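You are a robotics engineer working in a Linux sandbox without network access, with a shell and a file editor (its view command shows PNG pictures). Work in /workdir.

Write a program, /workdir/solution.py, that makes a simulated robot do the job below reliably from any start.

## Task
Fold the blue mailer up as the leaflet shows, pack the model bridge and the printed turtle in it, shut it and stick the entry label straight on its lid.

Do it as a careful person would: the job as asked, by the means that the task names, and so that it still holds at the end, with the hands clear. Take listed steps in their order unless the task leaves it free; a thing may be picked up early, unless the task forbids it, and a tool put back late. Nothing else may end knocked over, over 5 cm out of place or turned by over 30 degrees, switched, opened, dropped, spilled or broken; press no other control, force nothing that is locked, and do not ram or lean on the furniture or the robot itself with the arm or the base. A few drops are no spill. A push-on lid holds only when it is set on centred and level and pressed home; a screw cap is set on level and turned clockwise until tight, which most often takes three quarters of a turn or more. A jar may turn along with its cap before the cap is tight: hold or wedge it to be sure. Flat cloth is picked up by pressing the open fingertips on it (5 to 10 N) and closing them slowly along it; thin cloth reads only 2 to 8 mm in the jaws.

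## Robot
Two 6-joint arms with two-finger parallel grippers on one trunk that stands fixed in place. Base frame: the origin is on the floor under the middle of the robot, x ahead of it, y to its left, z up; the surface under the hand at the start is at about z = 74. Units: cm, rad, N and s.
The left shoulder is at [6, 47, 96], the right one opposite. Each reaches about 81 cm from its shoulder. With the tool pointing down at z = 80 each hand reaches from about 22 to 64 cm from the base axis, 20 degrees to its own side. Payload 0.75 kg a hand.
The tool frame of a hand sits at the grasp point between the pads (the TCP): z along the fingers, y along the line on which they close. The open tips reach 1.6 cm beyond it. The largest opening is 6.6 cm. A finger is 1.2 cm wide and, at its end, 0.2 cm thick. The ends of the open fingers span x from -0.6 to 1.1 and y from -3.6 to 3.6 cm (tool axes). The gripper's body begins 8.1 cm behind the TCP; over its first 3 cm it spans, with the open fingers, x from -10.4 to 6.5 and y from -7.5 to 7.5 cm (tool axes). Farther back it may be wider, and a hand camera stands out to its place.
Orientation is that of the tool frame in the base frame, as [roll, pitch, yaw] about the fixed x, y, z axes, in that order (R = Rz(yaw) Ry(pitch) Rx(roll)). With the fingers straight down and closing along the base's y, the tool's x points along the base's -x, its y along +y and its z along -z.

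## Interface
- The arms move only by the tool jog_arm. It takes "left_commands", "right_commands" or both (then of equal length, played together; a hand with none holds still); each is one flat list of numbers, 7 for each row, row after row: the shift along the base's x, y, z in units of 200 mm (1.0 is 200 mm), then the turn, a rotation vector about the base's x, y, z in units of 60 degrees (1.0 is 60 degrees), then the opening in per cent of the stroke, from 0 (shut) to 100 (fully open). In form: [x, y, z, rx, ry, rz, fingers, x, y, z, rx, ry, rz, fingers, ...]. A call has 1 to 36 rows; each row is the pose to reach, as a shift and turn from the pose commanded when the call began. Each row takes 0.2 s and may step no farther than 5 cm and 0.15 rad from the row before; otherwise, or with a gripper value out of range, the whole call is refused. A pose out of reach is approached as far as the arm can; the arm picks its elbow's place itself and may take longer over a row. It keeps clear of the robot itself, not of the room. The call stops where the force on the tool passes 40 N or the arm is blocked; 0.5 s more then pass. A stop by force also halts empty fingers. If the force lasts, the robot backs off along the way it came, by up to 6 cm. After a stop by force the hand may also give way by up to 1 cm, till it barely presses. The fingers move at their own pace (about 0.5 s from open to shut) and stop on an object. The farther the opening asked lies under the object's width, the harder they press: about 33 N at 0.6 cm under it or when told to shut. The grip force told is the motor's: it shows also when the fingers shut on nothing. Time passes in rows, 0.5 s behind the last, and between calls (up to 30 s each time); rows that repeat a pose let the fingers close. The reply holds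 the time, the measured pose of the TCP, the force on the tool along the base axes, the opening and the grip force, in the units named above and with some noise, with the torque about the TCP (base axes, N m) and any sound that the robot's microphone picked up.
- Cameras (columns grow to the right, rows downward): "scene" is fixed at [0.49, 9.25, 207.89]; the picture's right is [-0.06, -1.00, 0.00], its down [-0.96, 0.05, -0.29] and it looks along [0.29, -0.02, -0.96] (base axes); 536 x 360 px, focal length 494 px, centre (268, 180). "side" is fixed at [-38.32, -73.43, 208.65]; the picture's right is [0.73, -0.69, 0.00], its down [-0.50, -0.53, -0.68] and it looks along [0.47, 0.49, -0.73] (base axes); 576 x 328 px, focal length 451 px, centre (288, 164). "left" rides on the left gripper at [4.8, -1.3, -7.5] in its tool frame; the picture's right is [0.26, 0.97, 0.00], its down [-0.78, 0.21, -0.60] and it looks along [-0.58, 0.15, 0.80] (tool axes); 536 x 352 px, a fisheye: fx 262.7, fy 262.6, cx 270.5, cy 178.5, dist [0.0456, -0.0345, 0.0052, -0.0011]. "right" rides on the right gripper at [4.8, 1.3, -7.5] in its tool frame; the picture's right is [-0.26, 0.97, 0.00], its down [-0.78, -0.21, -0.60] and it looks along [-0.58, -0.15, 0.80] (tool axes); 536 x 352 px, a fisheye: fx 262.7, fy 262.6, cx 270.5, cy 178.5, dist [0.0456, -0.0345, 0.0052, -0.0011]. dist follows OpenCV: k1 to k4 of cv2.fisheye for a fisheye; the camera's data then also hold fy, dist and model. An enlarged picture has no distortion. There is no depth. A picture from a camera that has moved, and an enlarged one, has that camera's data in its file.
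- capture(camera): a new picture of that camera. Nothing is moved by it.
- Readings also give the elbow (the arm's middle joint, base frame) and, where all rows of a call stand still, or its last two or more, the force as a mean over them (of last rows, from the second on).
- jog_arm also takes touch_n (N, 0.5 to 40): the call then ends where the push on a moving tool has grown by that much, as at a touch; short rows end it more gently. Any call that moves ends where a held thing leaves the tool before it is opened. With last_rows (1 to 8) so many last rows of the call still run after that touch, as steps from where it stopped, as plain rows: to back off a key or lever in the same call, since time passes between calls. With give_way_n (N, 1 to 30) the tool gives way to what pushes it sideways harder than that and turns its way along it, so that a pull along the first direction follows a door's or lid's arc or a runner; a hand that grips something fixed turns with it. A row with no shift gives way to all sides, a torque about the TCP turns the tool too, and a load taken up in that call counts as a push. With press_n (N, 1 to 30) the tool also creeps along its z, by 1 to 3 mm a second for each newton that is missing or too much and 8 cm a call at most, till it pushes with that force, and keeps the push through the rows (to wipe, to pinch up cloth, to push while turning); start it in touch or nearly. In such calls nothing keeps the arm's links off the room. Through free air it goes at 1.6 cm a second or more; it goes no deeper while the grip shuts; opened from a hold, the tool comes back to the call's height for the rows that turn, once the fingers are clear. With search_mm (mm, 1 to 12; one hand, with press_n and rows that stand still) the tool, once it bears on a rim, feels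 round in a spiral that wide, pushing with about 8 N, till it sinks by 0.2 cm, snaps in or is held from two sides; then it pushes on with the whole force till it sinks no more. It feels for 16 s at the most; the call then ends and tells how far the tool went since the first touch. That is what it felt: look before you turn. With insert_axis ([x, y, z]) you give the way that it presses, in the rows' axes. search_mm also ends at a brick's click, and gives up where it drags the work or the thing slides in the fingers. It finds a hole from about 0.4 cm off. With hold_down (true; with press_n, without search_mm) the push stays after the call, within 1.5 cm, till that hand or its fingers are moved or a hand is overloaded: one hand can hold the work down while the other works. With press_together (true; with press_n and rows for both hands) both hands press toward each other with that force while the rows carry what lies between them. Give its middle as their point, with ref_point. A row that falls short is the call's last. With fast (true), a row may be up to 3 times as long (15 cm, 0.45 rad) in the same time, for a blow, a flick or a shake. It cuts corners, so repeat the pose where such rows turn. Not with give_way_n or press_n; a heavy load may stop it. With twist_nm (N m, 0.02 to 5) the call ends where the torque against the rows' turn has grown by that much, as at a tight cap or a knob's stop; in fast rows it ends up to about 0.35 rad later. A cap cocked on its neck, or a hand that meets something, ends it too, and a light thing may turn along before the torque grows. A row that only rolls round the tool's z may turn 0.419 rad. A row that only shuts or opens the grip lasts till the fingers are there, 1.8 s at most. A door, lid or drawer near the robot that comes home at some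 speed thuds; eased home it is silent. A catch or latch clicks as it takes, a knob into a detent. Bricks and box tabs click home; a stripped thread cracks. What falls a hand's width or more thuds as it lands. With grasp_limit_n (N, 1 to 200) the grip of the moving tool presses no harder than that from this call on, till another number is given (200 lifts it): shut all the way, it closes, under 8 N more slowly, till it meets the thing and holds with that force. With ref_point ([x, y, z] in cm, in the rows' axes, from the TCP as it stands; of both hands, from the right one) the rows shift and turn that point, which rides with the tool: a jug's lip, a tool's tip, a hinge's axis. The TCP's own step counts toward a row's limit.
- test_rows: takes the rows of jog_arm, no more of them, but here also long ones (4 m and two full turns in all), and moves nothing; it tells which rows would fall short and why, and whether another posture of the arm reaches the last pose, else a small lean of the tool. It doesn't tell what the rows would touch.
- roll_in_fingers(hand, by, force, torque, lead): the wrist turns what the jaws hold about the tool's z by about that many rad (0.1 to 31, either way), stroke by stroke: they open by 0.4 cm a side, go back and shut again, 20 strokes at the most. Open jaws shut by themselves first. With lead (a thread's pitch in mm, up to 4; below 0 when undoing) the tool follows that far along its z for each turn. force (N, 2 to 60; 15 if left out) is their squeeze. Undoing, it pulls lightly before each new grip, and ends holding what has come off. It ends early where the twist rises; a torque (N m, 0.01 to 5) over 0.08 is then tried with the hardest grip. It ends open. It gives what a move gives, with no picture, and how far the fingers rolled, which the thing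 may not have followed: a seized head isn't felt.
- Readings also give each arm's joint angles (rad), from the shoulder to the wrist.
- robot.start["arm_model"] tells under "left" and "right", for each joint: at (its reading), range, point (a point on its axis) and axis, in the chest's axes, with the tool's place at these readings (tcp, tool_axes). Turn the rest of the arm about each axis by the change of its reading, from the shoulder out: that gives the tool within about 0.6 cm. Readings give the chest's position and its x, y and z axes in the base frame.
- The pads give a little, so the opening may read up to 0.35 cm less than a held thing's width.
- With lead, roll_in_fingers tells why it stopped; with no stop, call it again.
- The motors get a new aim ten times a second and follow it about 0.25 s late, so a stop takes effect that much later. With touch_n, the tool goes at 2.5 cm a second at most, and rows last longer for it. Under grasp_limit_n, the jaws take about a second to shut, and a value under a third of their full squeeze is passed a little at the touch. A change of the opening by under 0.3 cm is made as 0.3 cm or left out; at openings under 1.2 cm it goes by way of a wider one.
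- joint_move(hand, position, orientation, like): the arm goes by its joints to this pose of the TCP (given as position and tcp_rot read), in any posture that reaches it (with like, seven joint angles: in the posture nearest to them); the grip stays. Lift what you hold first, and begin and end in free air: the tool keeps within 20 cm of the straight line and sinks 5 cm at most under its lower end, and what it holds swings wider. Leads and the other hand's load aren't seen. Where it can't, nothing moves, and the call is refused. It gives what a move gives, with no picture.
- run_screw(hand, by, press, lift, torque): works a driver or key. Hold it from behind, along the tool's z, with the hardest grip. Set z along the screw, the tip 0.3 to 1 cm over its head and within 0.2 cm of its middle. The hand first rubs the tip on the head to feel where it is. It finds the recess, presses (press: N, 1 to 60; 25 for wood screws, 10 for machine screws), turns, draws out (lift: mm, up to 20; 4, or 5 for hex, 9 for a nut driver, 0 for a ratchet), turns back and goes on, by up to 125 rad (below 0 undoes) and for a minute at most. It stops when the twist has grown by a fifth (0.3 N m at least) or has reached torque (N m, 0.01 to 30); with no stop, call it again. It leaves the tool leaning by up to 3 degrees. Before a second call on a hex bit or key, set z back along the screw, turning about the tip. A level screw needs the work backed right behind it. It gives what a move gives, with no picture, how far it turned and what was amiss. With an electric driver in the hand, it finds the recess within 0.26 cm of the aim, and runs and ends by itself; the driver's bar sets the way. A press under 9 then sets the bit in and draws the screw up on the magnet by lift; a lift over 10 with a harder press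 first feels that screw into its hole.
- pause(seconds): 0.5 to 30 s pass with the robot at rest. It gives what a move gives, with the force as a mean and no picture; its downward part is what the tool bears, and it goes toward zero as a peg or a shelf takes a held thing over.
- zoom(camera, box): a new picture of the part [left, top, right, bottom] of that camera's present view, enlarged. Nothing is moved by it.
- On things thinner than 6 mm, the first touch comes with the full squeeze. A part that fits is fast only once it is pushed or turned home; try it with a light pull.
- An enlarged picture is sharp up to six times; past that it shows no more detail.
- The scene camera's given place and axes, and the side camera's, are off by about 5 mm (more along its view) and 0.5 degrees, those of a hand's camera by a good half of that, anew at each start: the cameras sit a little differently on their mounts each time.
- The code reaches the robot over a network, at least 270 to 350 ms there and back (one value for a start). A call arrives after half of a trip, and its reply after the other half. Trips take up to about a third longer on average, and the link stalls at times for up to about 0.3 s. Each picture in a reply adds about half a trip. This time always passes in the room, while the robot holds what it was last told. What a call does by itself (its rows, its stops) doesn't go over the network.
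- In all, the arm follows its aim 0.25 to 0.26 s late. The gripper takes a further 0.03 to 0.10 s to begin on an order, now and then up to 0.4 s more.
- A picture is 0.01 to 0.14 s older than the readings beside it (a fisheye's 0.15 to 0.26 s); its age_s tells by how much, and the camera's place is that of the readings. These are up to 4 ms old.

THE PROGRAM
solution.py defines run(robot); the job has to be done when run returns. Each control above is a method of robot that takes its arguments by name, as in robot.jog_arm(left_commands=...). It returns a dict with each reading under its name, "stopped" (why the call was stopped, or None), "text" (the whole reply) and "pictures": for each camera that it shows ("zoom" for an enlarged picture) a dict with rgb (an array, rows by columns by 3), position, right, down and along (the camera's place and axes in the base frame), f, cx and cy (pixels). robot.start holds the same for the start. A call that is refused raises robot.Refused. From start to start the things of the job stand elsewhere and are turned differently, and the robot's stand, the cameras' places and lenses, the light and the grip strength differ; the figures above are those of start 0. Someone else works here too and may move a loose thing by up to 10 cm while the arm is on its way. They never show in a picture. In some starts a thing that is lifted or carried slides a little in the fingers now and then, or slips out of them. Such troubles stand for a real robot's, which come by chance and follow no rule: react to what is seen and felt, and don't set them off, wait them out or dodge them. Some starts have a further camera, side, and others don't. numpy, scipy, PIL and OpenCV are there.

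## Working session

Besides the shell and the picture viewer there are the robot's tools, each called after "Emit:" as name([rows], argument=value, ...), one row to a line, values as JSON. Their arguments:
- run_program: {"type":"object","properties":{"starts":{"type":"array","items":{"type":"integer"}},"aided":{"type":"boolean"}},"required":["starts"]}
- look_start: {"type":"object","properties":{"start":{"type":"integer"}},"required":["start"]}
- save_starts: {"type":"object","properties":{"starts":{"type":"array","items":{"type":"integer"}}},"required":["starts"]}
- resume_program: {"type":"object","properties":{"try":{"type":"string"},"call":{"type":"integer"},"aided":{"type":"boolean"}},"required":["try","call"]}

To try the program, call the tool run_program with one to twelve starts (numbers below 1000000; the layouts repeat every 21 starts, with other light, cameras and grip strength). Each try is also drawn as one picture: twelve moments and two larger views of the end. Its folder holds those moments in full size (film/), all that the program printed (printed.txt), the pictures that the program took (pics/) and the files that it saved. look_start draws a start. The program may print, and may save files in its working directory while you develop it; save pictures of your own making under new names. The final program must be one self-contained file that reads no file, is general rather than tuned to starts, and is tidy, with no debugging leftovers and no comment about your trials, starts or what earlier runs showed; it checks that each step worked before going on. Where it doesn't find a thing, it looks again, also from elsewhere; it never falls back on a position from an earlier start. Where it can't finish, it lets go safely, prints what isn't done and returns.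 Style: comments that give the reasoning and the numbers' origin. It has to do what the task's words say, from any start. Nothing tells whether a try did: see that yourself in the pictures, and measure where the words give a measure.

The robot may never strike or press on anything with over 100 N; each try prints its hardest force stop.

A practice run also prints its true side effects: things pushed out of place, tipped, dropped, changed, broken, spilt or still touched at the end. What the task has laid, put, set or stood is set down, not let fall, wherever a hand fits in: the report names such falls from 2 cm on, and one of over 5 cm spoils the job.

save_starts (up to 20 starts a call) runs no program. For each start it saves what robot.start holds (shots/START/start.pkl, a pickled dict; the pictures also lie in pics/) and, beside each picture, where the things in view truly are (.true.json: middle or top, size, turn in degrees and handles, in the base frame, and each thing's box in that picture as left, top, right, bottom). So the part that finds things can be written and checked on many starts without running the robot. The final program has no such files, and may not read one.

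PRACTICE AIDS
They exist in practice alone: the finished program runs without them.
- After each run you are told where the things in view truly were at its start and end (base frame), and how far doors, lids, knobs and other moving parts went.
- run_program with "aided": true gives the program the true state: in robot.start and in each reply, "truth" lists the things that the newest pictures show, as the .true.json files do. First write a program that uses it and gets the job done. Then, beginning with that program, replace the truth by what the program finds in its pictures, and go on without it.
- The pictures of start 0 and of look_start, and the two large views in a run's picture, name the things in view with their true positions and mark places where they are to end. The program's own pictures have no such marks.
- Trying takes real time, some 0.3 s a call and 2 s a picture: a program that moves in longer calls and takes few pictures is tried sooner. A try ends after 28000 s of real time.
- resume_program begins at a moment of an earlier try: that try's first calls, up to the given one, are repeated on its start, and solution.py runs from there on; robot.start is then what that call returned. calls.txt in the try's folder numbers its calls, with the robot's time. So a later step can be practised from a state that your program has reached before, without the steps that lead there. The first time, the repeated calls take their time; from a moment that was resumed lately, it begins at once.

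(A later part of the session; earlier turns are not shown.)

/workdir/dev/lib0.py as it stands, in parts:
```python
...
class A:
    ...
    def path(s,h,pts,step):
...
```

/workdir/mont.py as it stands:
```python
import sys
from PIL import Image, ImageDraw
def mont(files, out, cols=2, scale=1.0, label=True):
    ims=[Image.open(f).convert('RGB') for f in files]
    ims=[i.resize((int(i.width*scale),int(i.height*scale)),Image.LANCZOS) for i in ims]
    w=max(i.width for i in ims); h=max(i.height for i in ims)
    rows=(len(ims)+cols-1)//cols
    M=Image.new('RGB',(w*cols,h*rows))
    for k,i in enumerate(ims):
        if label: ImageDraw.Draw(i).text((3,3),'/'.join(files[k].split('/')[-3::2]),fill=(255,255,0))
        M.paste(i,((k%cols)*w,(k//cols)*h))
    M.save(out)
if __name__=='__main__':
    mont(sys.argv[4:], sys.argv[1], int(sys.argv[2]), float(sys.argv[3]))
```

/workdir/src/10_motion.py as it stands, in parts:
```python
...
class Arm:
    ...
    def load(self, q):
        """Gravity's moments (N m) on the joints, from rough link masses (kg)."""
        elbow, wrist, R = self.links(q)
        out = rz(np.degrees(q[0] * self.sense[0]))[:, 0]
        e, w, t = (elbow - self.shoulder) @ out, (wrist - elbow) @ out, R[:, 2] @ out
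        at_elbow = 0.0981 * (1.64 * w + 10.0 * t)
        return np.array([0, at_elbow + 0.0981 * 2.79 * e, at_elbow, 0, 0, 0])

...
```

```bash
cd /workdir && ls
```

```text
__pycache__
dev
last.sh
mk.sh
mont.py
pics
runs
shots
solution.py
src
start0
# NOTES (dev only)
Leaflet: 1 flat; 2 front+back wall up; 3 four ears in; 4 outer side walls up; 5 inner walls rolled over, tabs in floor slots;
6 lid's 2 side flaps + front tuck flap folded; 7 lid shut, all three flaps INSIDE; 8 label on lid (drawn right of centre, 7 cm side front-back).
mont.py out cols scale files... -> montage.  shots/0..19 saved starts.
Mailer yaw (truth) -90 = lid away from robot. starts with odd yaw: 1(15) 3(-142) 4(81) 5(102) 11(46) 14(-172) 17(-65)
```

```bash
cd /workdir && cat src/00_head.py src/10_motion.py
```

```text
import cv2
import numpy as np
from scipy.optimize import least_squares
from scipy.spatial.transform import Rotation

HANDS = ("left", "right")
SIDE = {"left": -1, "right": 1}          # which end of the mailer a hand works at
OTHER = {"left": "right", "right": "left"}
TABLE_Z = 74.0
UP = np.array([0.0, 0.0, 1.0])


class Trouble(Exception):
    """A step cannot be done, or did not work."""


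class OutOfReach(Trouble):
    """An arm cannot take a pose."""


# ---------------------------------------------------------------- geometry

def unit(v):
    v = np.asarray(v, float)
    return v / np.linalg.norm(v, axis=-1, keepdims=True)


def sind(a):
    return np.sin(np.radians(a))


def cosd(a):
    return np.cos(np.radians(a))


def wrap(a, period=360.0):
    return (a + period / 2) % period - period / 2


def rx(a):
    c, s = cosd(a), sind(a)
    return np.array([[1, 0, 0], [0, c, -s], [0, s, c]])


def ry(a):
    c, s = cosd(a), sind(a)
    return np.array([[c, 0, s], [0, 1, 0], [-s, 0, c]])


def rz(a):
    c, s = cosd(a), sind(a)
    return np.array([[c, -s, 0], [s, c, 0], [0, 0, 1]])


def from_rotvec(v):
    return cv2.Rodrigues(np.asarray(v, float))[0]


def to_rotvec(R):
    return Rotation.from_matrix(R).as_rotvec()


class Frame:
    """A rigid placement: local points -> outer points."""

    def __init__(self, p=(0, 0, 0), R=None):
        self.p = np.array(p, float)
        self.R = np.eye(3) if R is None else R

    def __call__(self, points):
        return np.asarray(points, float) @ self.R.T + self.p

    def __matmul__(self, other):
        return Frame(self(other.p), self.R @ other.R)

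    def inv(self):
        return Frame(-self.R.T @ self.p, self.R.T)

    @property
    def yaw(self):
        return np.degrees(np.arctan2(self.R[1, 0], self.R[0, 0]))


# ---------------------------------------------------------------- the arms

OPEN = 6.6
TIP = np.array([0.25, 0.0, 1.6])          # middle of the fingers' ends, tool frame
POINT_DOWN = np.diag([-1.0, 1.0, -1.0])


def aim(azimuth, tilt, roll=0.0):
    """Tool axes for fingers that lean `tilt` from straight down toward `azimuth`.

    At roll 0 the jaws close level and the hand camera is on the lower side.
    """
    return rz(azimuth) @ ry(-tilt) @ POINT_DOWN @ rz(roll)


class Pose:
    """Where a hand is to be: the middle of its fingertips, its axes and its opening.

    With `finger` = +1 or -1, `point` is the end of the finger on that side of the tool's y.
    `force` is what the fingertips are to exert there.
    """

    def __init__(self, point, R, gap=0.0, finger=0, force=(0, 0, 0)):
        self.p = np.asarray(point, float) - finger * gap / 2 * R[:, 1]
        self.R = R
        self.gap = gap
        self.force = np.asarray(force, float)

    def placed(self, frame):
        return Pose(frame(self.p), frame.R @ self.R, self.gap, force=frame.R @ self.force)

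    def pushing(self, force):
        return Pose(self.p, self.R, self.gap, force=force)

    def shifted(self, by):
        return Pose(self.p + by, self.R, self.gap)

    def raised(self, by):
        return self.shifted(by * UP)

    def backed(self, by):
        return self.shifted(-by * self.R[:, 2])

    def opened(self, gap):
        return Pose(self.p, self.R, gap)

    @property
    def tool(self):
        return Frame(self.p - self.R @ TIP, self.R)


class Arm:
    """Kinematics of one arm, with what makes it differ from its readings and commands."""

    JOINTS = [0, 1, 3, 4, 5, 6]                       # the third of the seven readings is a dummy
    TOOL = np.array([[0, 0, 1.0], [0, 1, 0], [-1, 0, 0]])   # tool axes in the last link's

    def __init__(self, hand, start):
        model = start["arm_model"][hand]
        points = np.array(model["point"]) + start["chest position"]
        self.hand = hand
        self.shoulder = points[1]
        self.upper = np.linalg.norm(points[3] - points[1])
        self.fore = np.linalg.norm(points[5] - points[3])
        self.reach = np.linalg.norm(np.array(model["tcp"]) + start["chest position"] - points[5])
        self.crook = np.arccos((points[3] - points[1])[2] / self.upper) - model["at"][1]
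        turn = np.sign(model["axis"][0][2])           # the left arm's three rolls count the other way
        self.sense = np.array([turn, 1, 1, turn, 1, turn])
        self.range = np.array(model["range"])[self.JOINTS]
        self.offsets = np.zeros(6)                    # true minus read joint angles
        self.mount = np.zeros(6)                      # the hand camera's shift (cm) and turn (rad)
        self.read(start)
        self.gap = self.read_gap
        self.goal = self.q.copy()                     # read angles that the last move aimed at
        self.push = np.zeros(3)                       # and the force that it was to exert
        self.drag = np.zeros(6)                       # side of the friction band of each joint
        # The hands start pointing straight down and hang below their command.
        self.command = Frame([*self.tool_read.p[:2], self.tool_read.p[2] + 0.65], POINT_DOWN)

    def read(self, reply):
        self.tool_read = Frame(reply[self.hand + "_position"],
                               Rotation.from_euler("xyz", reply[self.hand + "_tcp_rot"]).as_matrix())
        self.q = np.array(reply[self.hand + "_joint angles"])[self.JOINTS]
        self.read_gap = reply[self.hand + "_finger_gap"]
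        self.force = np.array(reply[self.hand + "_wrist_force"])

    def links(self, q):
        """Elbow, wrist and tool axes at the joint angles q."""
        a = np.degrees(q * self.sense)
        waist = rz(a[0])
        elbow = self.shoulder + waist @ ry(a[1] + np.degrees(self.crook)) @ (self.upper * UP)
        fore = waist @ ry(a[1] + a[2] - 90)
        return elbow, elbow + self.fore * fore[:, 0], fore @ rx(a[3]) @ ry(a[4]) @ rx(a[5]) @ self.TOOL

    def forward(self, q):
        _, wrist, R = self.links(q)
        return Frame(wrist + self.reach * R[:, 2], R)

    def place_wrist(self, wrist):
        """The first three joint angles, elbow up."""
        d = wrist - self.shoulder
        far = np.linalg.norm(d)
        if not 15 < far < self.upper + self.fore - 0.7:
            raise OutOfReach(f"the {self.hand} arm does not reach {np.round(wrist)}")
        lift = np.arccos((self.upper ** 2 + far ** 2 - self.fore ** 2) / (2 * self.upper * far))
        bend = np.arccos((far ** 2 - self.upper ** 2 - self.fore ** 2) / (2 * self.upper * self.fore))
        return np.array([np.arctan2(d[1], d[0]) * self.sense[0],
                         np.arccos(d[2] / far) - lift - self.crook, bend + self.crook])

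    def inverse(self, tool):
        """Joint angles for a tool frame, with the elbow up and the wrist bent down."""
        q = self.place_wrist(tool.p - self.reach * tool.R[:, 2])
        a = np.degrees(q)
        W = (rz(a[0] * self.sense[0]) @ ry(a[1] + a[2] - 90)).T @ tool.R @ self.TOOL.T
        wrist = [np.arctan2(W[1, 0], -W[2, 0]), np.arccos(np.clip(W[0, 0], -1, 1)), np.arctan2(W[0, 1], W[0, 2])]
        return np.r_[q, wrist * self.sense[3:]]

    def angles_for(self, pose):
        """Read joint angles at which the hand truly has this pose."""
        q = self.inverse(pose.tool) - self.offsets
        # A straight wrist is singular: its two rolls would spin.
        if q[4] < 0.1 or np.any(q < self.range[:, 0] + 0.06) or np.any(q > self.range[:, 1] - 0.06):
            raise OutOfReach(f"the {self.hand} arm's joints do not allow {np.round(pose.p)}: {np.round(q, 2)}")
        return q

    def pose_at(self, q, gap):
        tool = self.forward(q + self.offsets)
        return Pose(tool(TIP), tool.R, gap)

    @property
    def pose(self):
        """Where the hand truly is."""
        return self.pose_at(self.q, self.read_gap)

    @property
    def target(self):
        """Where the hand was last sent."""
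        return self.pose_at(self.goal, self.gap)

    def load(self, q):
        """Gravity's moments (N m) on the joints, from rough link masses (kg)."""
        elbow, wrist, R = self.links(q)
        out = rz(np.degrees(q[0] * self.sense[0]))[:, 0]
        e, w, t = (elbow - self.shoulder) @ out, (wrist - elbow) @ out, R[:, 2] @ out
        at_elbow = 0.0981 * (1.64 * w + 10.0 * t)
        return np.array([0, at_elbow + 0.0981 * 2.79 * e, at_elbow, 0, 0, 0])

    def sag(self, q):
        """How far the joints rest beyond their command (fitted: rad per N m)."""
        return self.load(q) * [0, 0.002, 0.0011, 0, 0, 0]

    def band(self, q):
        """How far friction makes each joint trail its command (fitted; it grows with load)."""
        return ([2, 2.5, 4, 3.4, 3.8, 3] + np.abs(self.load(q)) * [0, 1.2, 0.8, 0, 0, 0]) / 1000

    def give(self, q, force):
        """How far each joint's command has to lead for the fingertips to exert a force.

        The waist is by far the softest joint, so a plain push beyond a surface would
        come out askew. Measured: 3 mm/N across the arm, 0.5 along it and 0.85 downward.
        """
        if not force.any():
            return np.zeros(6)
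        here = self.forward(q)(TIP)
        levers = np.array([self.forward(q + d)(TIP) - here for d in 1e-4 * np.eye(6)]) / 1e-2
        return levers @ force * [0.0125, 0.0029, 0.0033, 0.016, 0.003, 0]

    def between(self, q0, pose, step, swing, least=1):
        """Joint angles, one set a row, that take the fingertips straight to a pose.

        With `swing` the wrist joints go evenly to their new angles, which keeps a large
        turn off the straight wrist and the roll's end stops; else the tool turns evenly.
        """
        first = self.pose_at(q0, pose.gap)
        q1 = self.angles_for(pose)
        turn = to_rotvec(pose.R @ first.R.T)
        spin = np.abs(q1 - q0).max() / 0.12 if swing else np.abs(q1 - q0).max() / 0.3
        count = int(np.ceil(max(1, least, np.linalg.norm(pose.p - first.p) / step, np.linalg.norm(turn) / 0.09, spin)))
        path = []
        for t in np.arange(1, count + 1) / count:
            point = first.p + t * (pose.p - first.p)
            if swing:
                q = q0 + t * (q1 - q0)
                q[:3] = least_squares(lambda a: self.pose_at(np.r_[a, q[3:]], 0).p - point, q[:3], method="lm").x
            else:
                q = self.angles_for(Pose(point, from_rotvec(t * turn) @ first.R))
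            if np.abs(q - (path[-1] if path else q0)).max() > 0.8:
                raise OutOfReach(f"the {self.hand} wrist would flip on the way to {np.round(pose.p)}")
            path.append(q)
        return path

    def plan(self, poses, step, swing):
        """Commands, one a row, that make up for sag and friction on the way through poses."""
        rows = []
        q0, drag, last, before = self.goal, self.drag, self.command, self.push
        for pose in poses:
            ramp = int(np.ceil(np.linalg.norm(pose.force - before) / 5))
            if pose.force.any():
                path = self.between(q0, pose, step, swing, ramp)
                ramp = len(path)
            else:                                     # stop pushing before leaving, or the work is dragged
                path = [q0] * ramp + self.between(q0, pose, step, swing)
            for i, q in enumerate(path, 1):
                push = pose.force if i >= ramp else before + (pose.force - before) * i / ramp
                # A joint that moves by 2 mrad has to be pulled from the far edge of its band.
                drag = np.clip(drag + (q - q0) / 0.001, -1, 1)
                command = self.forward(q - self.sag(q) + drag * self.band(q) + self.give(q, push))
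                turn = to_rotvec(command.R @ last.R.T)
                parts = int(max(np.linalg.norm(turn) / 0.145, np.linalg.norm(command.p - last.p) / 4.8)) + 1
                for t in np.arange(1, parts + 1) / parts:
                    rows.append((Frame(last.p + t * (command.p - last.p), from_rotvec(t * turn) @ last.R),
                                 pose.gap, q, drag, push))
                q0, last = q, command
            before = pose.force
        return rows


class Rig:
    """The robot, moved by true poses of its fingertips."""

    def __init__(self, robot):
        self.robot = robot
        self.arms = {hand: Arm(hand, robot.start) for hand in HANDS}
        self.heard = ""

    def __getitem__(self, hand):
        return self.arms[hand]

    def take(self, reply):
        for arm in self.arms.values():
            arm.read(reply)
        self.heard += " ".join(line for line in reply["text"].split("\n")
                               if not line.startswith(("left_", "right_", "chest", "clock", "left joints", "right joints", "stops so")))

    def move(self, paths, frame=None, step=1.0, swing=False, rest=0, free=False, **options):
        """Take each named hand through its poses; `step` is cm a row.

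        `free` says that the hands end in free air, where any miss is an error in the
        command that we keep track of, and is learnt from. Returns whether the move ran through.
        """
        plans = {}
        for hand, poses in paths.items():
            poses = [poses] if isinstance(poses, Pose) else poses
            plans[hand] = self[hand].plan([p.placed(frame) if frame else p for p in poses], step, swing)
        count = max(map(len, plans.values())) + rest
        for first in range(0, count, 36):
            orders = {}
            for hand, rows in plans.items():
                arm, numbers = self[hand], []
                for i in range(first, min(first + 36, count)):
                    command, gap, q, drag, push = rows[min(i, len(rows) - 1)]
                    numbers += [*(command.p - arm.command.p) / 20,
                                *to_rotvec(command.R @ arm.command.R.T) / np.radians(60),
                                np.clip(100 * gap / OPEN, 0, 100)]
                orders[hand + "_commands"] = [float(n) for n in numbers]
                arm.command, arm.gap, arm.goal, arm.drag, arm.push = command, gap, q, drag, push
            reply = self.robot.jog_arm(**orders, **options)
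            self.take(reply)
            if reply["stopped"] or "out of reach" in reply["text"]:
                for hand in plans:
                    arm = self[hand]
                    arm.command, arm.goal = arm.forward(arm.q - arm.sag(arm.q)), arm.q.copy()
                    arm.push = np.zeros(3)
                return False
        if free:
            for hand in plans:
                arm = self[hand]
                arm.command.p += 0.5 * np.clip(arm.pose.p - arm.target.p, -1.5, 1.5)
        return True
```

```bash
cd /workdir && cat dev/dev.py dev/e.py mk.sh last.sh; cat dev/dry.py; ls dev runs
```

```text
import pickle, base64, zlib, time
from PIL import Image
np.set_printoptions(suppress=True,precision=2,linewidth=200)
def _proj(c,P):
    d=np.asarray(P,float)-c['position']; x=d@c['right']; y=d@c['down']; z=d@c['along']
    return np.stack([c['cx']+c['f']*x/z,c['cy']+c['f']*y/z],-1)
LOG=open('log.txt','w',buffering=1)
def log(*a): print(*a,file=LOG)
class Dev:
    def __init__(s,rig):
        s.rig=rig; s.r=rig.robot; s.n=0; s.T={}; s.cams=dict(s.r.start.get('pictures',{}))
        for c in('scene','side'):
            if c not in s.cams:
                try: s.cams[c]=s.r.capture(camera=c)['pictures'][c]
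                except Exception: pass
    def truth(s,tag='',cams=('scene',)):
        seen={}
        for c in cams:
            for t in s.r.capture(camera=c).get('truth',[]): s.T[t['name']]=t; seen[t['name']]=t
        if 'blue mailer' not in s.T: return
        m=s.T['blue mailer']
        log('  T',tag,m['centre'],m['yaw'],'tilt',m['tilt'],' '.join(''.join(w[0] for w in n.split()[2:])+'=%.0f'%t['now'] for n,t in sorted(seen.items()) if 'now' in t and abs(t['now'])>.5))
        return Frame([*m['centre'][:2],74],rz(m['yaw']))
    def ang(s,n): return s.T['blue mailer '+n]['now']
    def go(s,F,quiet=False,left=None,right=None,**kw):
        P={h:p for h,p in(('left',left),('right',right)) if p is not None}
        ok=s.rig.move(P,F,**kw)
        if s.rig.heard.strip(): log('  !!',s.rig.heard); s.rig.heard=''
        if not quiet: log(' | '.join('%s %s err %s F %s g%.1f'%(h[0],np.round(F.inv()(s.rig[h].target.p),1),F.R.T@(s.rig[h].pose.p-s.rig[h].target.p),np.round(F.R.T@s.rig[h].force).astype(int),s.rig[h].read_gap) for h in P))
    def look(s,P,size=30,cams=('side',)):
        for cn in cams:
            if cn in HANDS: im=s.r.capture(camera=cn)['pictures'][cn]['rgb']
            elif cn not in s.cams: continue
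            else:
                c=s.cams[cn]; u,v=_proj(c,P); hw=size/2*c['f']/((P-c['position'])@c['along'])
                im=s.r.zoom(camera=cn,box=[int(u-hw),int(v-hw*.67),int(u+hw),int(v+hw*.67)])['pictures']['zoom']['rgb']
            Image.fromarray(im).save('v%02d_%s.png'%(s.n,cn)); s.n+=1


class Counter:
    def __init__(s,robot,n=0): s._r=robot; s.n=n
    def __getattr__(s,k):
        f=getattr(s._r,k)
        if k in('start','Refused') or not callable(f): return f
        def g(**kw):
            s.n+=1; return f(**kw)
        return g
class _P(pickle.Pickler):
    def persistent_id(s,o):
        if isinstance(o,Counter): return 'robot'
        if isinstance(o,type) and globals().get(o.__name__) is o and o.__module__==Counter.__module__: return o.__name__
def mark(name,robot,obj):
    with open('state_%s.pkl'%name,'wb') as f: f.write(b'%d\n'%robot.n); _P(f).dump(obj)
    log('== mark',name,robot.n)
def restore(robot):
    import io
    f=io.BytesIO(zlib.decompress(base64.b64decode(RESUME))); robot.n=int(f.readline())
    u=pickle.Unpickler(f); u.persistent_load=lambda k: robot if k=='robot' else globals()[k]
    return u.load()

OFFS={19:([0.13,-0.41,0.42,0.52,-0.65,-3.08],[1.08,-0.47,0.73,-1.9,-1.93,-0.78]),10:([0.35,-0.58,0.94,0.65,-2.26,-1.62],[1.45,-1.21,1.58,-1.25,-3.9,2.96]),12:([0.24,-0.38,0.49,-0.49,-0.65,-0.35],[0.31,-0.37,0.78,-0.42,-1.57,-2.01])}
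def tipzoom(d,h,finger=0,hw=45):
    rig=d.rig; robot=d.r
    c=robot.capture(camera=h)['pictures'][h]
    dd=rig[h].tool_read(TIP+np.array([0,finger*rig[h].gap/2,0]))-c['position']; x,y,z=dd@c['right'],dd@c['down'],dd@c['along']; u,v=c['cx']+c['f']*x/z,c['cy']+c['f']*y/z
    Image.fromarray(robot.zoom(camera=h,box=[int(u-hw),int(v-hw*.66),int(u+hw),int(v+hw*.66)])['pictures']['zoom']['rgb']).save('v%02d.png'%d.n); d.n+=1
def lean(inward,back,side):
    """closing axis along `inward` (azimuth), fingers leaning `back` toward inward and `side` to the left of it"""
    return rz(inward)@ry(-back)@rx(side)@POINT_DOWN
def run(robot):
    robot=Counter(robot); rig=restore(robot); d=Dev(rig); F=d.truth()
    R=lean(90,9,0)@rz(90); L=lambda v,z,g=3.5: Pose((-5.5,v,z),R,g,-np.sign(R[1,1]))
    arc=lambda a,r=5.7,**k: L(-4.65-r*cosd(a),.1+r*sind(a),**k)
    H=Pose((-2.5,1.5,.7),aim(180,41,0),1.5)
    d.go(F,right=[Pose((-3,4,3),aim(180,40,0),4),H.raised(2),H,H.pushing((0,0,-25))],step=.7)
    for N in (24,24,20,16):
        d.go(F,left=L(-11,1.5),step=1,free=True,rest=1,quiet=True)
        d.go(F,left=[L(-11,0.1),L(-10.35,0.1).pushing((0,2,-3))],step=.4,quiet=True)
        d.go(F,left=arc(0).pushing((0,N,-4)),right=H.pushing((0,-N*.7,-27)))
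        d.go(F,left=[arc(a).pushing(rx(-a)@(0,np.interp(a,[20,36],[N,14]),min(.45*a,6))) for a in range(4,37,4)],step=.5); d.truth()
        if d.ang('front wall')>9: break
        d.go(F,left=[arc(36,7),L(-11.5,2)],right=H.pushing((0,0,-25)),step=.5,quiet=True); F=d.truth('released')
    d.go(F,left=[arc(a).pushing(rx(-a)@(0,np.interp(a,[36,60],[14,4]),7)) for a in range(40,61,4)],right=H.pushing((0,-8,-27)),step=.5); d.truth()
    if d.ang('front wall')<9: return
    mark('up',robot,rig)
    for a in (70,80,90,100,110,120,130,140,150,160,170,178):
        if a==80: R=lean(90,9,-20)@rz(90)
        if a==140: d.go(F,right=[H,H.backed(12)])
        d.go(F,left=arc(a-3,4.9).pushing(rx(-a)@(0,0,8)),step=.5); d.truth()
        if a in(90,130,178): d.look(F((-2,-2,1)),30,('left','side'))
    d.go(F,left=[arc(b,4.9) for b in list(range(170,30,-10))],quiet=True); d.truth('released')
#!/usr/bin/env python3
import sys,glob,zlib,base64,os
os.chdir('/workdir')
exp=sys.argv[1] if len(sys.argv)>1 else 'dev/e.py'
s=''.join(open(f).read() for f in sorted(glob.glob('src/*.py')))
if exp!='final':
    res=name=None
    if len(sys.argv)>2:
        run,name=sys.argv[2].split(':'); d=sorted(glob.glob('runs/%s*'%run))[-1]; b=open('%s/state_%s.pkl'%(d,name),'rb').read()
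        res=base64.b64encode(zlib.compress(b)).decode(); print('resume',d,'call',int(b.split(b'\n')[0]))
    s+=open('dev/dev.py').read()+'RESUME=%r\nFROM=%r\n'%(res,name)+open(exp).read()
compile(s,'solution.py','exec'); open('solution.py','w').write(s)
#!/bin/bash
# last.sh cols scale : log + montage of the v*.png of the newest run
D=$(ls -d /workdir/runs/* | tail -1); echo $D; cat $D/log.txt
rm -f /tmp/a.png; F=$(find $D -maxdepth 1 -name 'v*.png' | sort); [ -n "$F" ] && python3 /workdir/mont.py /tmp/a.png ${1:-3} ${2:-1} $F
import sys,pickle,runpy,os,numpy as np
sys.path.insert(0,'/workdir/dev')
import util
from scipy.spatial.transform import Rotation as Rot
os.makedirs('/tmp/dry',exist_ok=True); os.chdir('/tmp/dry')
st=int(sys.argv[1]); G={'__name__':'sol'}; exec(compile(open('/workdir/solution.py').read(),'/workdir/solution.py','exec'),G)
S=pickle.load(open(f'/workdir/shots/{st}/start.pkl','rb')); T=list(util.truth(st).values())
if len(sys.argv)>2:
    m=[t for t in T if t['name']=='blue mailer'][0]; m['centre'][:2]=map(float,sys.argv[2:4]); m['yaw']=float(sys.argv[4])
class R:
    start=S
    class Refused(Exception): pass
    def __getattr__(s,k): return lambda **kw: {**S,'truth':T,'pictures':{**S['pictures'],'zoom':S['pictures']['scene']}}
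def take(self,reply):
    for a in self.arms.values(): a.q=a.goal.copy(); a.read_gap=a.gap
G['Rig'].take=take
try: G['run'](R()); print('dry ok')
except Exception as e:
    import traceback; print(''.join(traceback.format_tb(e.__traceback__)[1:3])[:700],repr(e)); sys.exit(1)
dev:
calfit.py
calfit2.py
dev.py
dry.py
e.py
e_overfold.py
kin.py
lib0.py
play.py
stiff.py
util.py

runs:
002_start0
003_start0
004_start19
005_start19
006_start19
007_start10
007_start12
007_start19
008_start19
009_start19
010_start19
011_start19
012_start12
013_start12
014_start12
015_start12
016_start12
017_start12
018_start12
019_start12
020_start12
021_start12
022_start12
023_start12
024_start12
025_start12
026_start12
027_start12
028_start12
029_start12
030_start12
031_start12
```

View /workdir/start0/pics/000_scene.png

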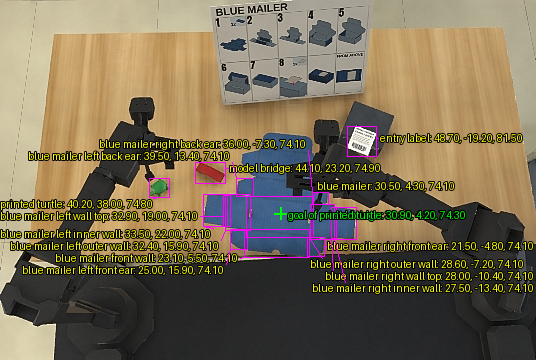

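```bash
cd /workdir && ls runs/002_start0 runs/003_start0 runs/031_start12 pics; cat runs/031_start12/log.txt; cat runs/031_start12/printed.txt | head -30; cat runs/031_start12/calls.txt | tail -30; python3 -c "
import json
for t in json.load(open('start0/pics/000_scene.true.json')) if __import__('os').path.exists('start0/pics/000_scene.true.json') else []: print(t)"; ls shots/0/pics; nproc; free -g
```

```text
pics:

runs/002_start0:
calls.txt
film.png
printed.txt
solution.py

runs/003_start0:
calls.txt
film
film.png
pics
printed.txt
solution.py

runs/031_start12:
calls.txt
film
film.png
log.txt
pics
printed.txt
solution.py
state_up.pkl
v00_left.png
v01_side.png
v02_left.png
v03_side.png
v04_left.png
v05_side.png
  T  [41.4, 0.5, 74.1] -89.0 tilt 0 
r [-2.5  1.5  0.7] err [-0.04  0.18  0.11] F [ 3 -2 25] g1.5
l [-5.5 -8.6  0.4] err [-0.28  0.45  0.07] F [  1 -18   7] g3.9 | r [-2.5  1.5  0.7] err [ 0.01  0.15 -0.  ] F [ 8 10 30] g1.5
l [-5.5 -7.5  3.7] err [-0.31  0.38  0.07] F [  0 -12  -2] g3.7
  T  [41.5, 0.6, 74.1] -89.0 tilt 0 fw=36
l [-5.5 -5.8  5.3] err [-1.37  2.38  0.37] F [-7 -5  2] g3.5 | r [-2.5  1.5  0.7] err [-0.05  0.2   0.08] F [ 7  1 30] g1.4
  T  [41.5, 0.6, 74.1] -89.0 tilt 0 fw=21
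== mark up 52
l [-5.5 -4.8  4.9] err [-1.13  2.03  0.59] F [-6 -4  2] g3.5
  T  [41.5, 0.6, 74.1] -89.0 tilt 0 fw=21
l [-5.5 -4.   5.1] err [-0.99  1.89  0.48] F [ 6  5 -3] g3.5
  T  [41.5, 0.6, 74.1] -89.0 tilt 0 fw=21
l [-5.5 -3.2  5.3] err [-1.21  2.    0.4 ] F [-6 -5  1] g3.5
  T  [41.5, 0.6, 74.1] -89.0 tilt 0 fw=21
l [-5.5 -2.3  5.2] err [-1.17  1.81  0.24] F [-4 -3  1] g3.5
  T  [41.5, 0.6, 74.1] -89.0 tilt 0 fw=21
l [-5.5 -1.5  5.1] err [-1.42  1.64 -0.09] F [-5 -6  1] g3.5
  T  [41.5, 0.6, 74.1] -89.0 tilt 0 fw=21
l [-5.5 -0.7  4.7] err [-1.35  1.52 -0.18] F [-4 -5  2] g3.5
  T  [41.5, 0.6, 74.1] -89.0 tilt 0 fw=21
l [-5.5  0.   4.3] err [-1.01  1.3   0.15] F [-7 -8  5] g3.5
  T  [41.5, 0.6, 74.1] -89.0 tilt 0 fw=21
  !! stopped in row 16 (right hand): the force on the tool passed its limit at 40 N (the readings are from after the stop); the commanded pose is now the measured one
r [2.9 0.1 1.1] err [0. 0. 0.] F [ 4 -5  2] g1.5
l [-5.5  0.7  3.7] err [-0.97  1.26  0.23] F [-4 -5  2] g3.5
  T  [40.8, -1.9, 74.1] -88.0 tilt 0 fw=21
l [-5.5  1.2  3. ] err [-0.78  0.93  0.16] F [-4 -5  2] g3.5
  T  [40.8, -1.9, 74.1] -88.0 tilt 0 fw=21
l [-5.5  1.6  2.3] err [-0.68  0.73  0.  ] F [-4 -5  2] g3.5
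  T  [40.8, -1.9, 74.1] -88.0 tilt 0 fw=21
l [-5.5  1.9  1.5] err [-0.64  0.51 -0.  ] F [-5 -4  3] g3.5
  T  [40.8, -1.9, 74.1] -88.0 tilt 0 fw=21
l [-5.5  2.   0.8] err [-0.41  0.38  0.13] F [-6 -5  5] g3.5
  T  [40.8, -1.9, 74.1] -88.0 tilt 0 fw=21
  T released [40.9, -2.0, 74.2] -88.0 tilt 0 fw=21
56 92.3 s capture
57 93.6 s jog_arm
58 94.0 s capture
59 94.4 s capture
60 95.0 s zoom
61 96.8 s jog_arm
62 97.2 s capture
63 98.6 s jog_arm
64 98.9 s capture
65 100.3 s jog_arm
66 100.6 s capture
67 102.0 s jog_arm
68 102.4 s capture
69 102.8 s capture
70 103.4 s zoom
71 107.7 s jog_arm
72 108.9 s jog_arm
73 109.3 s capture
74 110.8 s jog_arm
75 111.1 s capture
76 112.5 s jog_arm
77 112.8 s capture
78 114.2 s jog_arm
79 114.5 s capture
80 115.8 s jog_arm
81 116.2 s capture
82 116.6 s capture
83 117.2 s zoom
84 121.5 s jog_arm
85 121.9 s capture
000_left.json
000_left.png
000_left.true.json
000_right.json
000_right.png
000_right.true.json
000_scene.json
000_scene.png
000_scene.true.json
000_side.json
000_side.png
000_side.true.json
2
               total        used        free      shared  buff/cache   available
Mem:               3           0           3           0           0           3
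Swap:              0           0           0
```

```bash
cd /workdir && ls runs/003_start0/pics; python3 - <<'E'
import json
for t in json.load(open('shots/0/pics/000_scene.true.json')): print(t)
E
```

```text
000_left.json
000_left.png
000_right.json
000_right.png
000_scene.json
000_scene.png
000_side.json
000_side.png
004_zoom.json
004_zoom.png
005_zoom.json
005_zoom.png
006_zoom.json
006_zoom.png
007_zoom.json
007_zoom.png
008_zoom.json
008_zoom.png
009_zoom.json
009_zoom.png
012_zoom.json
012_zoom.png
013_zoom.json
013_zoom.png
015_zoom.json
015_zoom.png
016_zoom.json
016_zoom.png
019_zoom.json
019_zoom.png
020_zoom.json
020_zoom.png
021_left.json
021_left.png
time_s
things
```

```bash
cd /workdir && python3 mont.py /tmp/a.png 3 1 runs/003_start0/pics/00[4-9]_zoom.png; python3 - <<'E'
import json
for t in json.load(open('shots/0/pics/000_scene.true.json'))['things']: print(t)
E
```

```text
{'name': 'blue mailer', 'centre': [30.5, 4.3, 74.1], 'size': [17.6, 9.3, 0.3], 'yaw': -100.0, 'tilt': 0, 'foot_top_z': [74.0, 74.3], 'box': [246, 196, 313, 237]}
{'name': 'model bridge', 'centre': [44.1, 23.2, 74.9], 'size': [8.0, 2.6, 1.8], 'yaw': -120.0, 'tilt': 0, 'foot_top_z': [74.0, 75.8], 'box': [195, 162, 225, 183]}
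{'name': 'blue mailer inside', 'top': [30.9, 4.2, 74.3], 'size': [13.2, 6.6], 'yaw': -100.0}
{'name': 'printed turtle', 'centre': [40.2, 38.0, 74.8], 'size': [5.5, 4.2, 1.7], 'yaw': 129.0, 'tilt': 0, 'foot_top_z': [74.0, 75.7], 'box': [149, 178, 169, 197]}
{'name': 'entry label', 'centre': [48.7, -19.2, 81.5], 'size': [6.0, 7.0, 0.0], 'yaw': -116.0, 'tilt': 0, 'foot_top_z': [81.5, 81.6], 'box': [347, 126, 376, 156]}
{'name': 'blue mailer left inner wall', 'centre': [33.5, 22.0, 74.1], 'handles': [[33.8, 24.1, 74.1]], 'moves': 'turns', 'axis': [0.99, -0.17, 0.0], 'pivot': [33.0, 19.3, 74.1], 'now': -0.0, 'shut_open': [90.0, 0.0], 'box': [203, 194, 227, 226]}
{'name': 'blue mailer left wall top', 'centre': [32.9, 19.0, 74.1], 'moves': 'turns', 'axis': [0.99, -0.17, 0.0], 'pivot': [32.9, 18.6, 74.1], 'now': -0.0, 'shut_open': [90.0, 0.0], 'box': [223, 195, 230, 226]}
{'name': 'blue mailer left outer wall', 'centre': [32.4, 15.9, 74.1], 'moves': 'turns', 'axis': [0.99, -0.17, 0.0], 'pivot': [31.9, 13.0, 74.1], 'now': -0.0, 'shut_open': [90.0, 0.0], 'box': [225, 194, 250, 230]}
{'name': 'blue mailer right outer wall', 'centre': [28.6, -7.2, 74.1], 'moves': 'turns', 'axis': [-0.99, 0.17, 0.0], 'pivot': [29.0, -4.4, 74.1], 'now': -0.0, 'shut_open': [90.0, 0.0], 'box': [310, 204, 334, 239]}
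{'name': 'blue mailer left back ear', 'centre': [39.5, 13.4, 74.1], 'handles': [[39.3, 14.9, 74.1]], 'moves': 'turns', 'axis': [0.99, -0.17, 0.0], 'pivot': [39.4, 11.4, 74.1], 'now': 0.0, 'shut_open': [90.0, 0.0], 'box': [236, 178, 253, 196]}
{'name': 'blue mailer right front ear', 'centre': [21.5, -4.8, 74.1], 'handles': [[21.6, -6.3, 74.1]], 'moves': 'turns', 'axis': [-0.99, 0.17, 0.0], 'pivot': [21.6, -2.8, 74.1], 'now': -0.0, 'shut_open': [90.0, 0.0], 'box': [307, 237, 324, 256]}
{'name': 'blue mailer right wall top', 'centre': [28.0, -10.4, 74.1], 'moves': 'turns', 'axis': [-0.99, 0.17, 0.0], 'pivot': [28.1, -10.0, 74.1], 'now': -0.0, 'shut_open': [90.0, 0.0], 'box': [331, 207, 336, 238]}
{'name': 'blue mailer right back ear', 'centre': [36.0, -7.3, 74.1], 'handles': [[35.4, -8.6, 74.1]], 'moves': 'turns', 'axis': [-0.99, 0.17, 0.0], 'pivot': [36.6, -5.3, 74.1], 'now': 0.0, 'shut_open': [90.0, 0.0], 'box': [312, 192, 328, 204]}
{'name': 'blue mailer front wall', 'centre': [23.1, 5.5, 74.1], 'moves': 'turns', 'axis': [0.17, 0.99, 0.0], 'pivot': [25.9, 5.1, 74.1], 'now': 0.0, 'shut_open': [90.0, 0.0], 'box': [244, 229, 309, 257]}
{'name': 'blue mailer right inner wall', 'centre': [27.5, -13.4, 74.1], 'handles': [[27.2, -15.4, 74.1]], 'moves': 'turns', 'axis': [-0.99, 0.17, 0.0], 'pivot': [28.0, -10.7, 74.1], 'now': -0.0, 'shut_open': [90.0, 0.0], 'box': [334, 207, 356, 239]}
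{'name': 'blue mailer left front ear', 'centre': [25.0, 15.9, 74.1], 'handles': [[25.6, 17.2, 74.1]], 'moves': 'turns', 'axis': [0.99, -0.17, 0.0], 'pivot': [24.4, 13.9, 74.1], 'now': -0.0, 'shut_open': [90.0, 0.0], 'box': [230, 229, 247, 249]}
```

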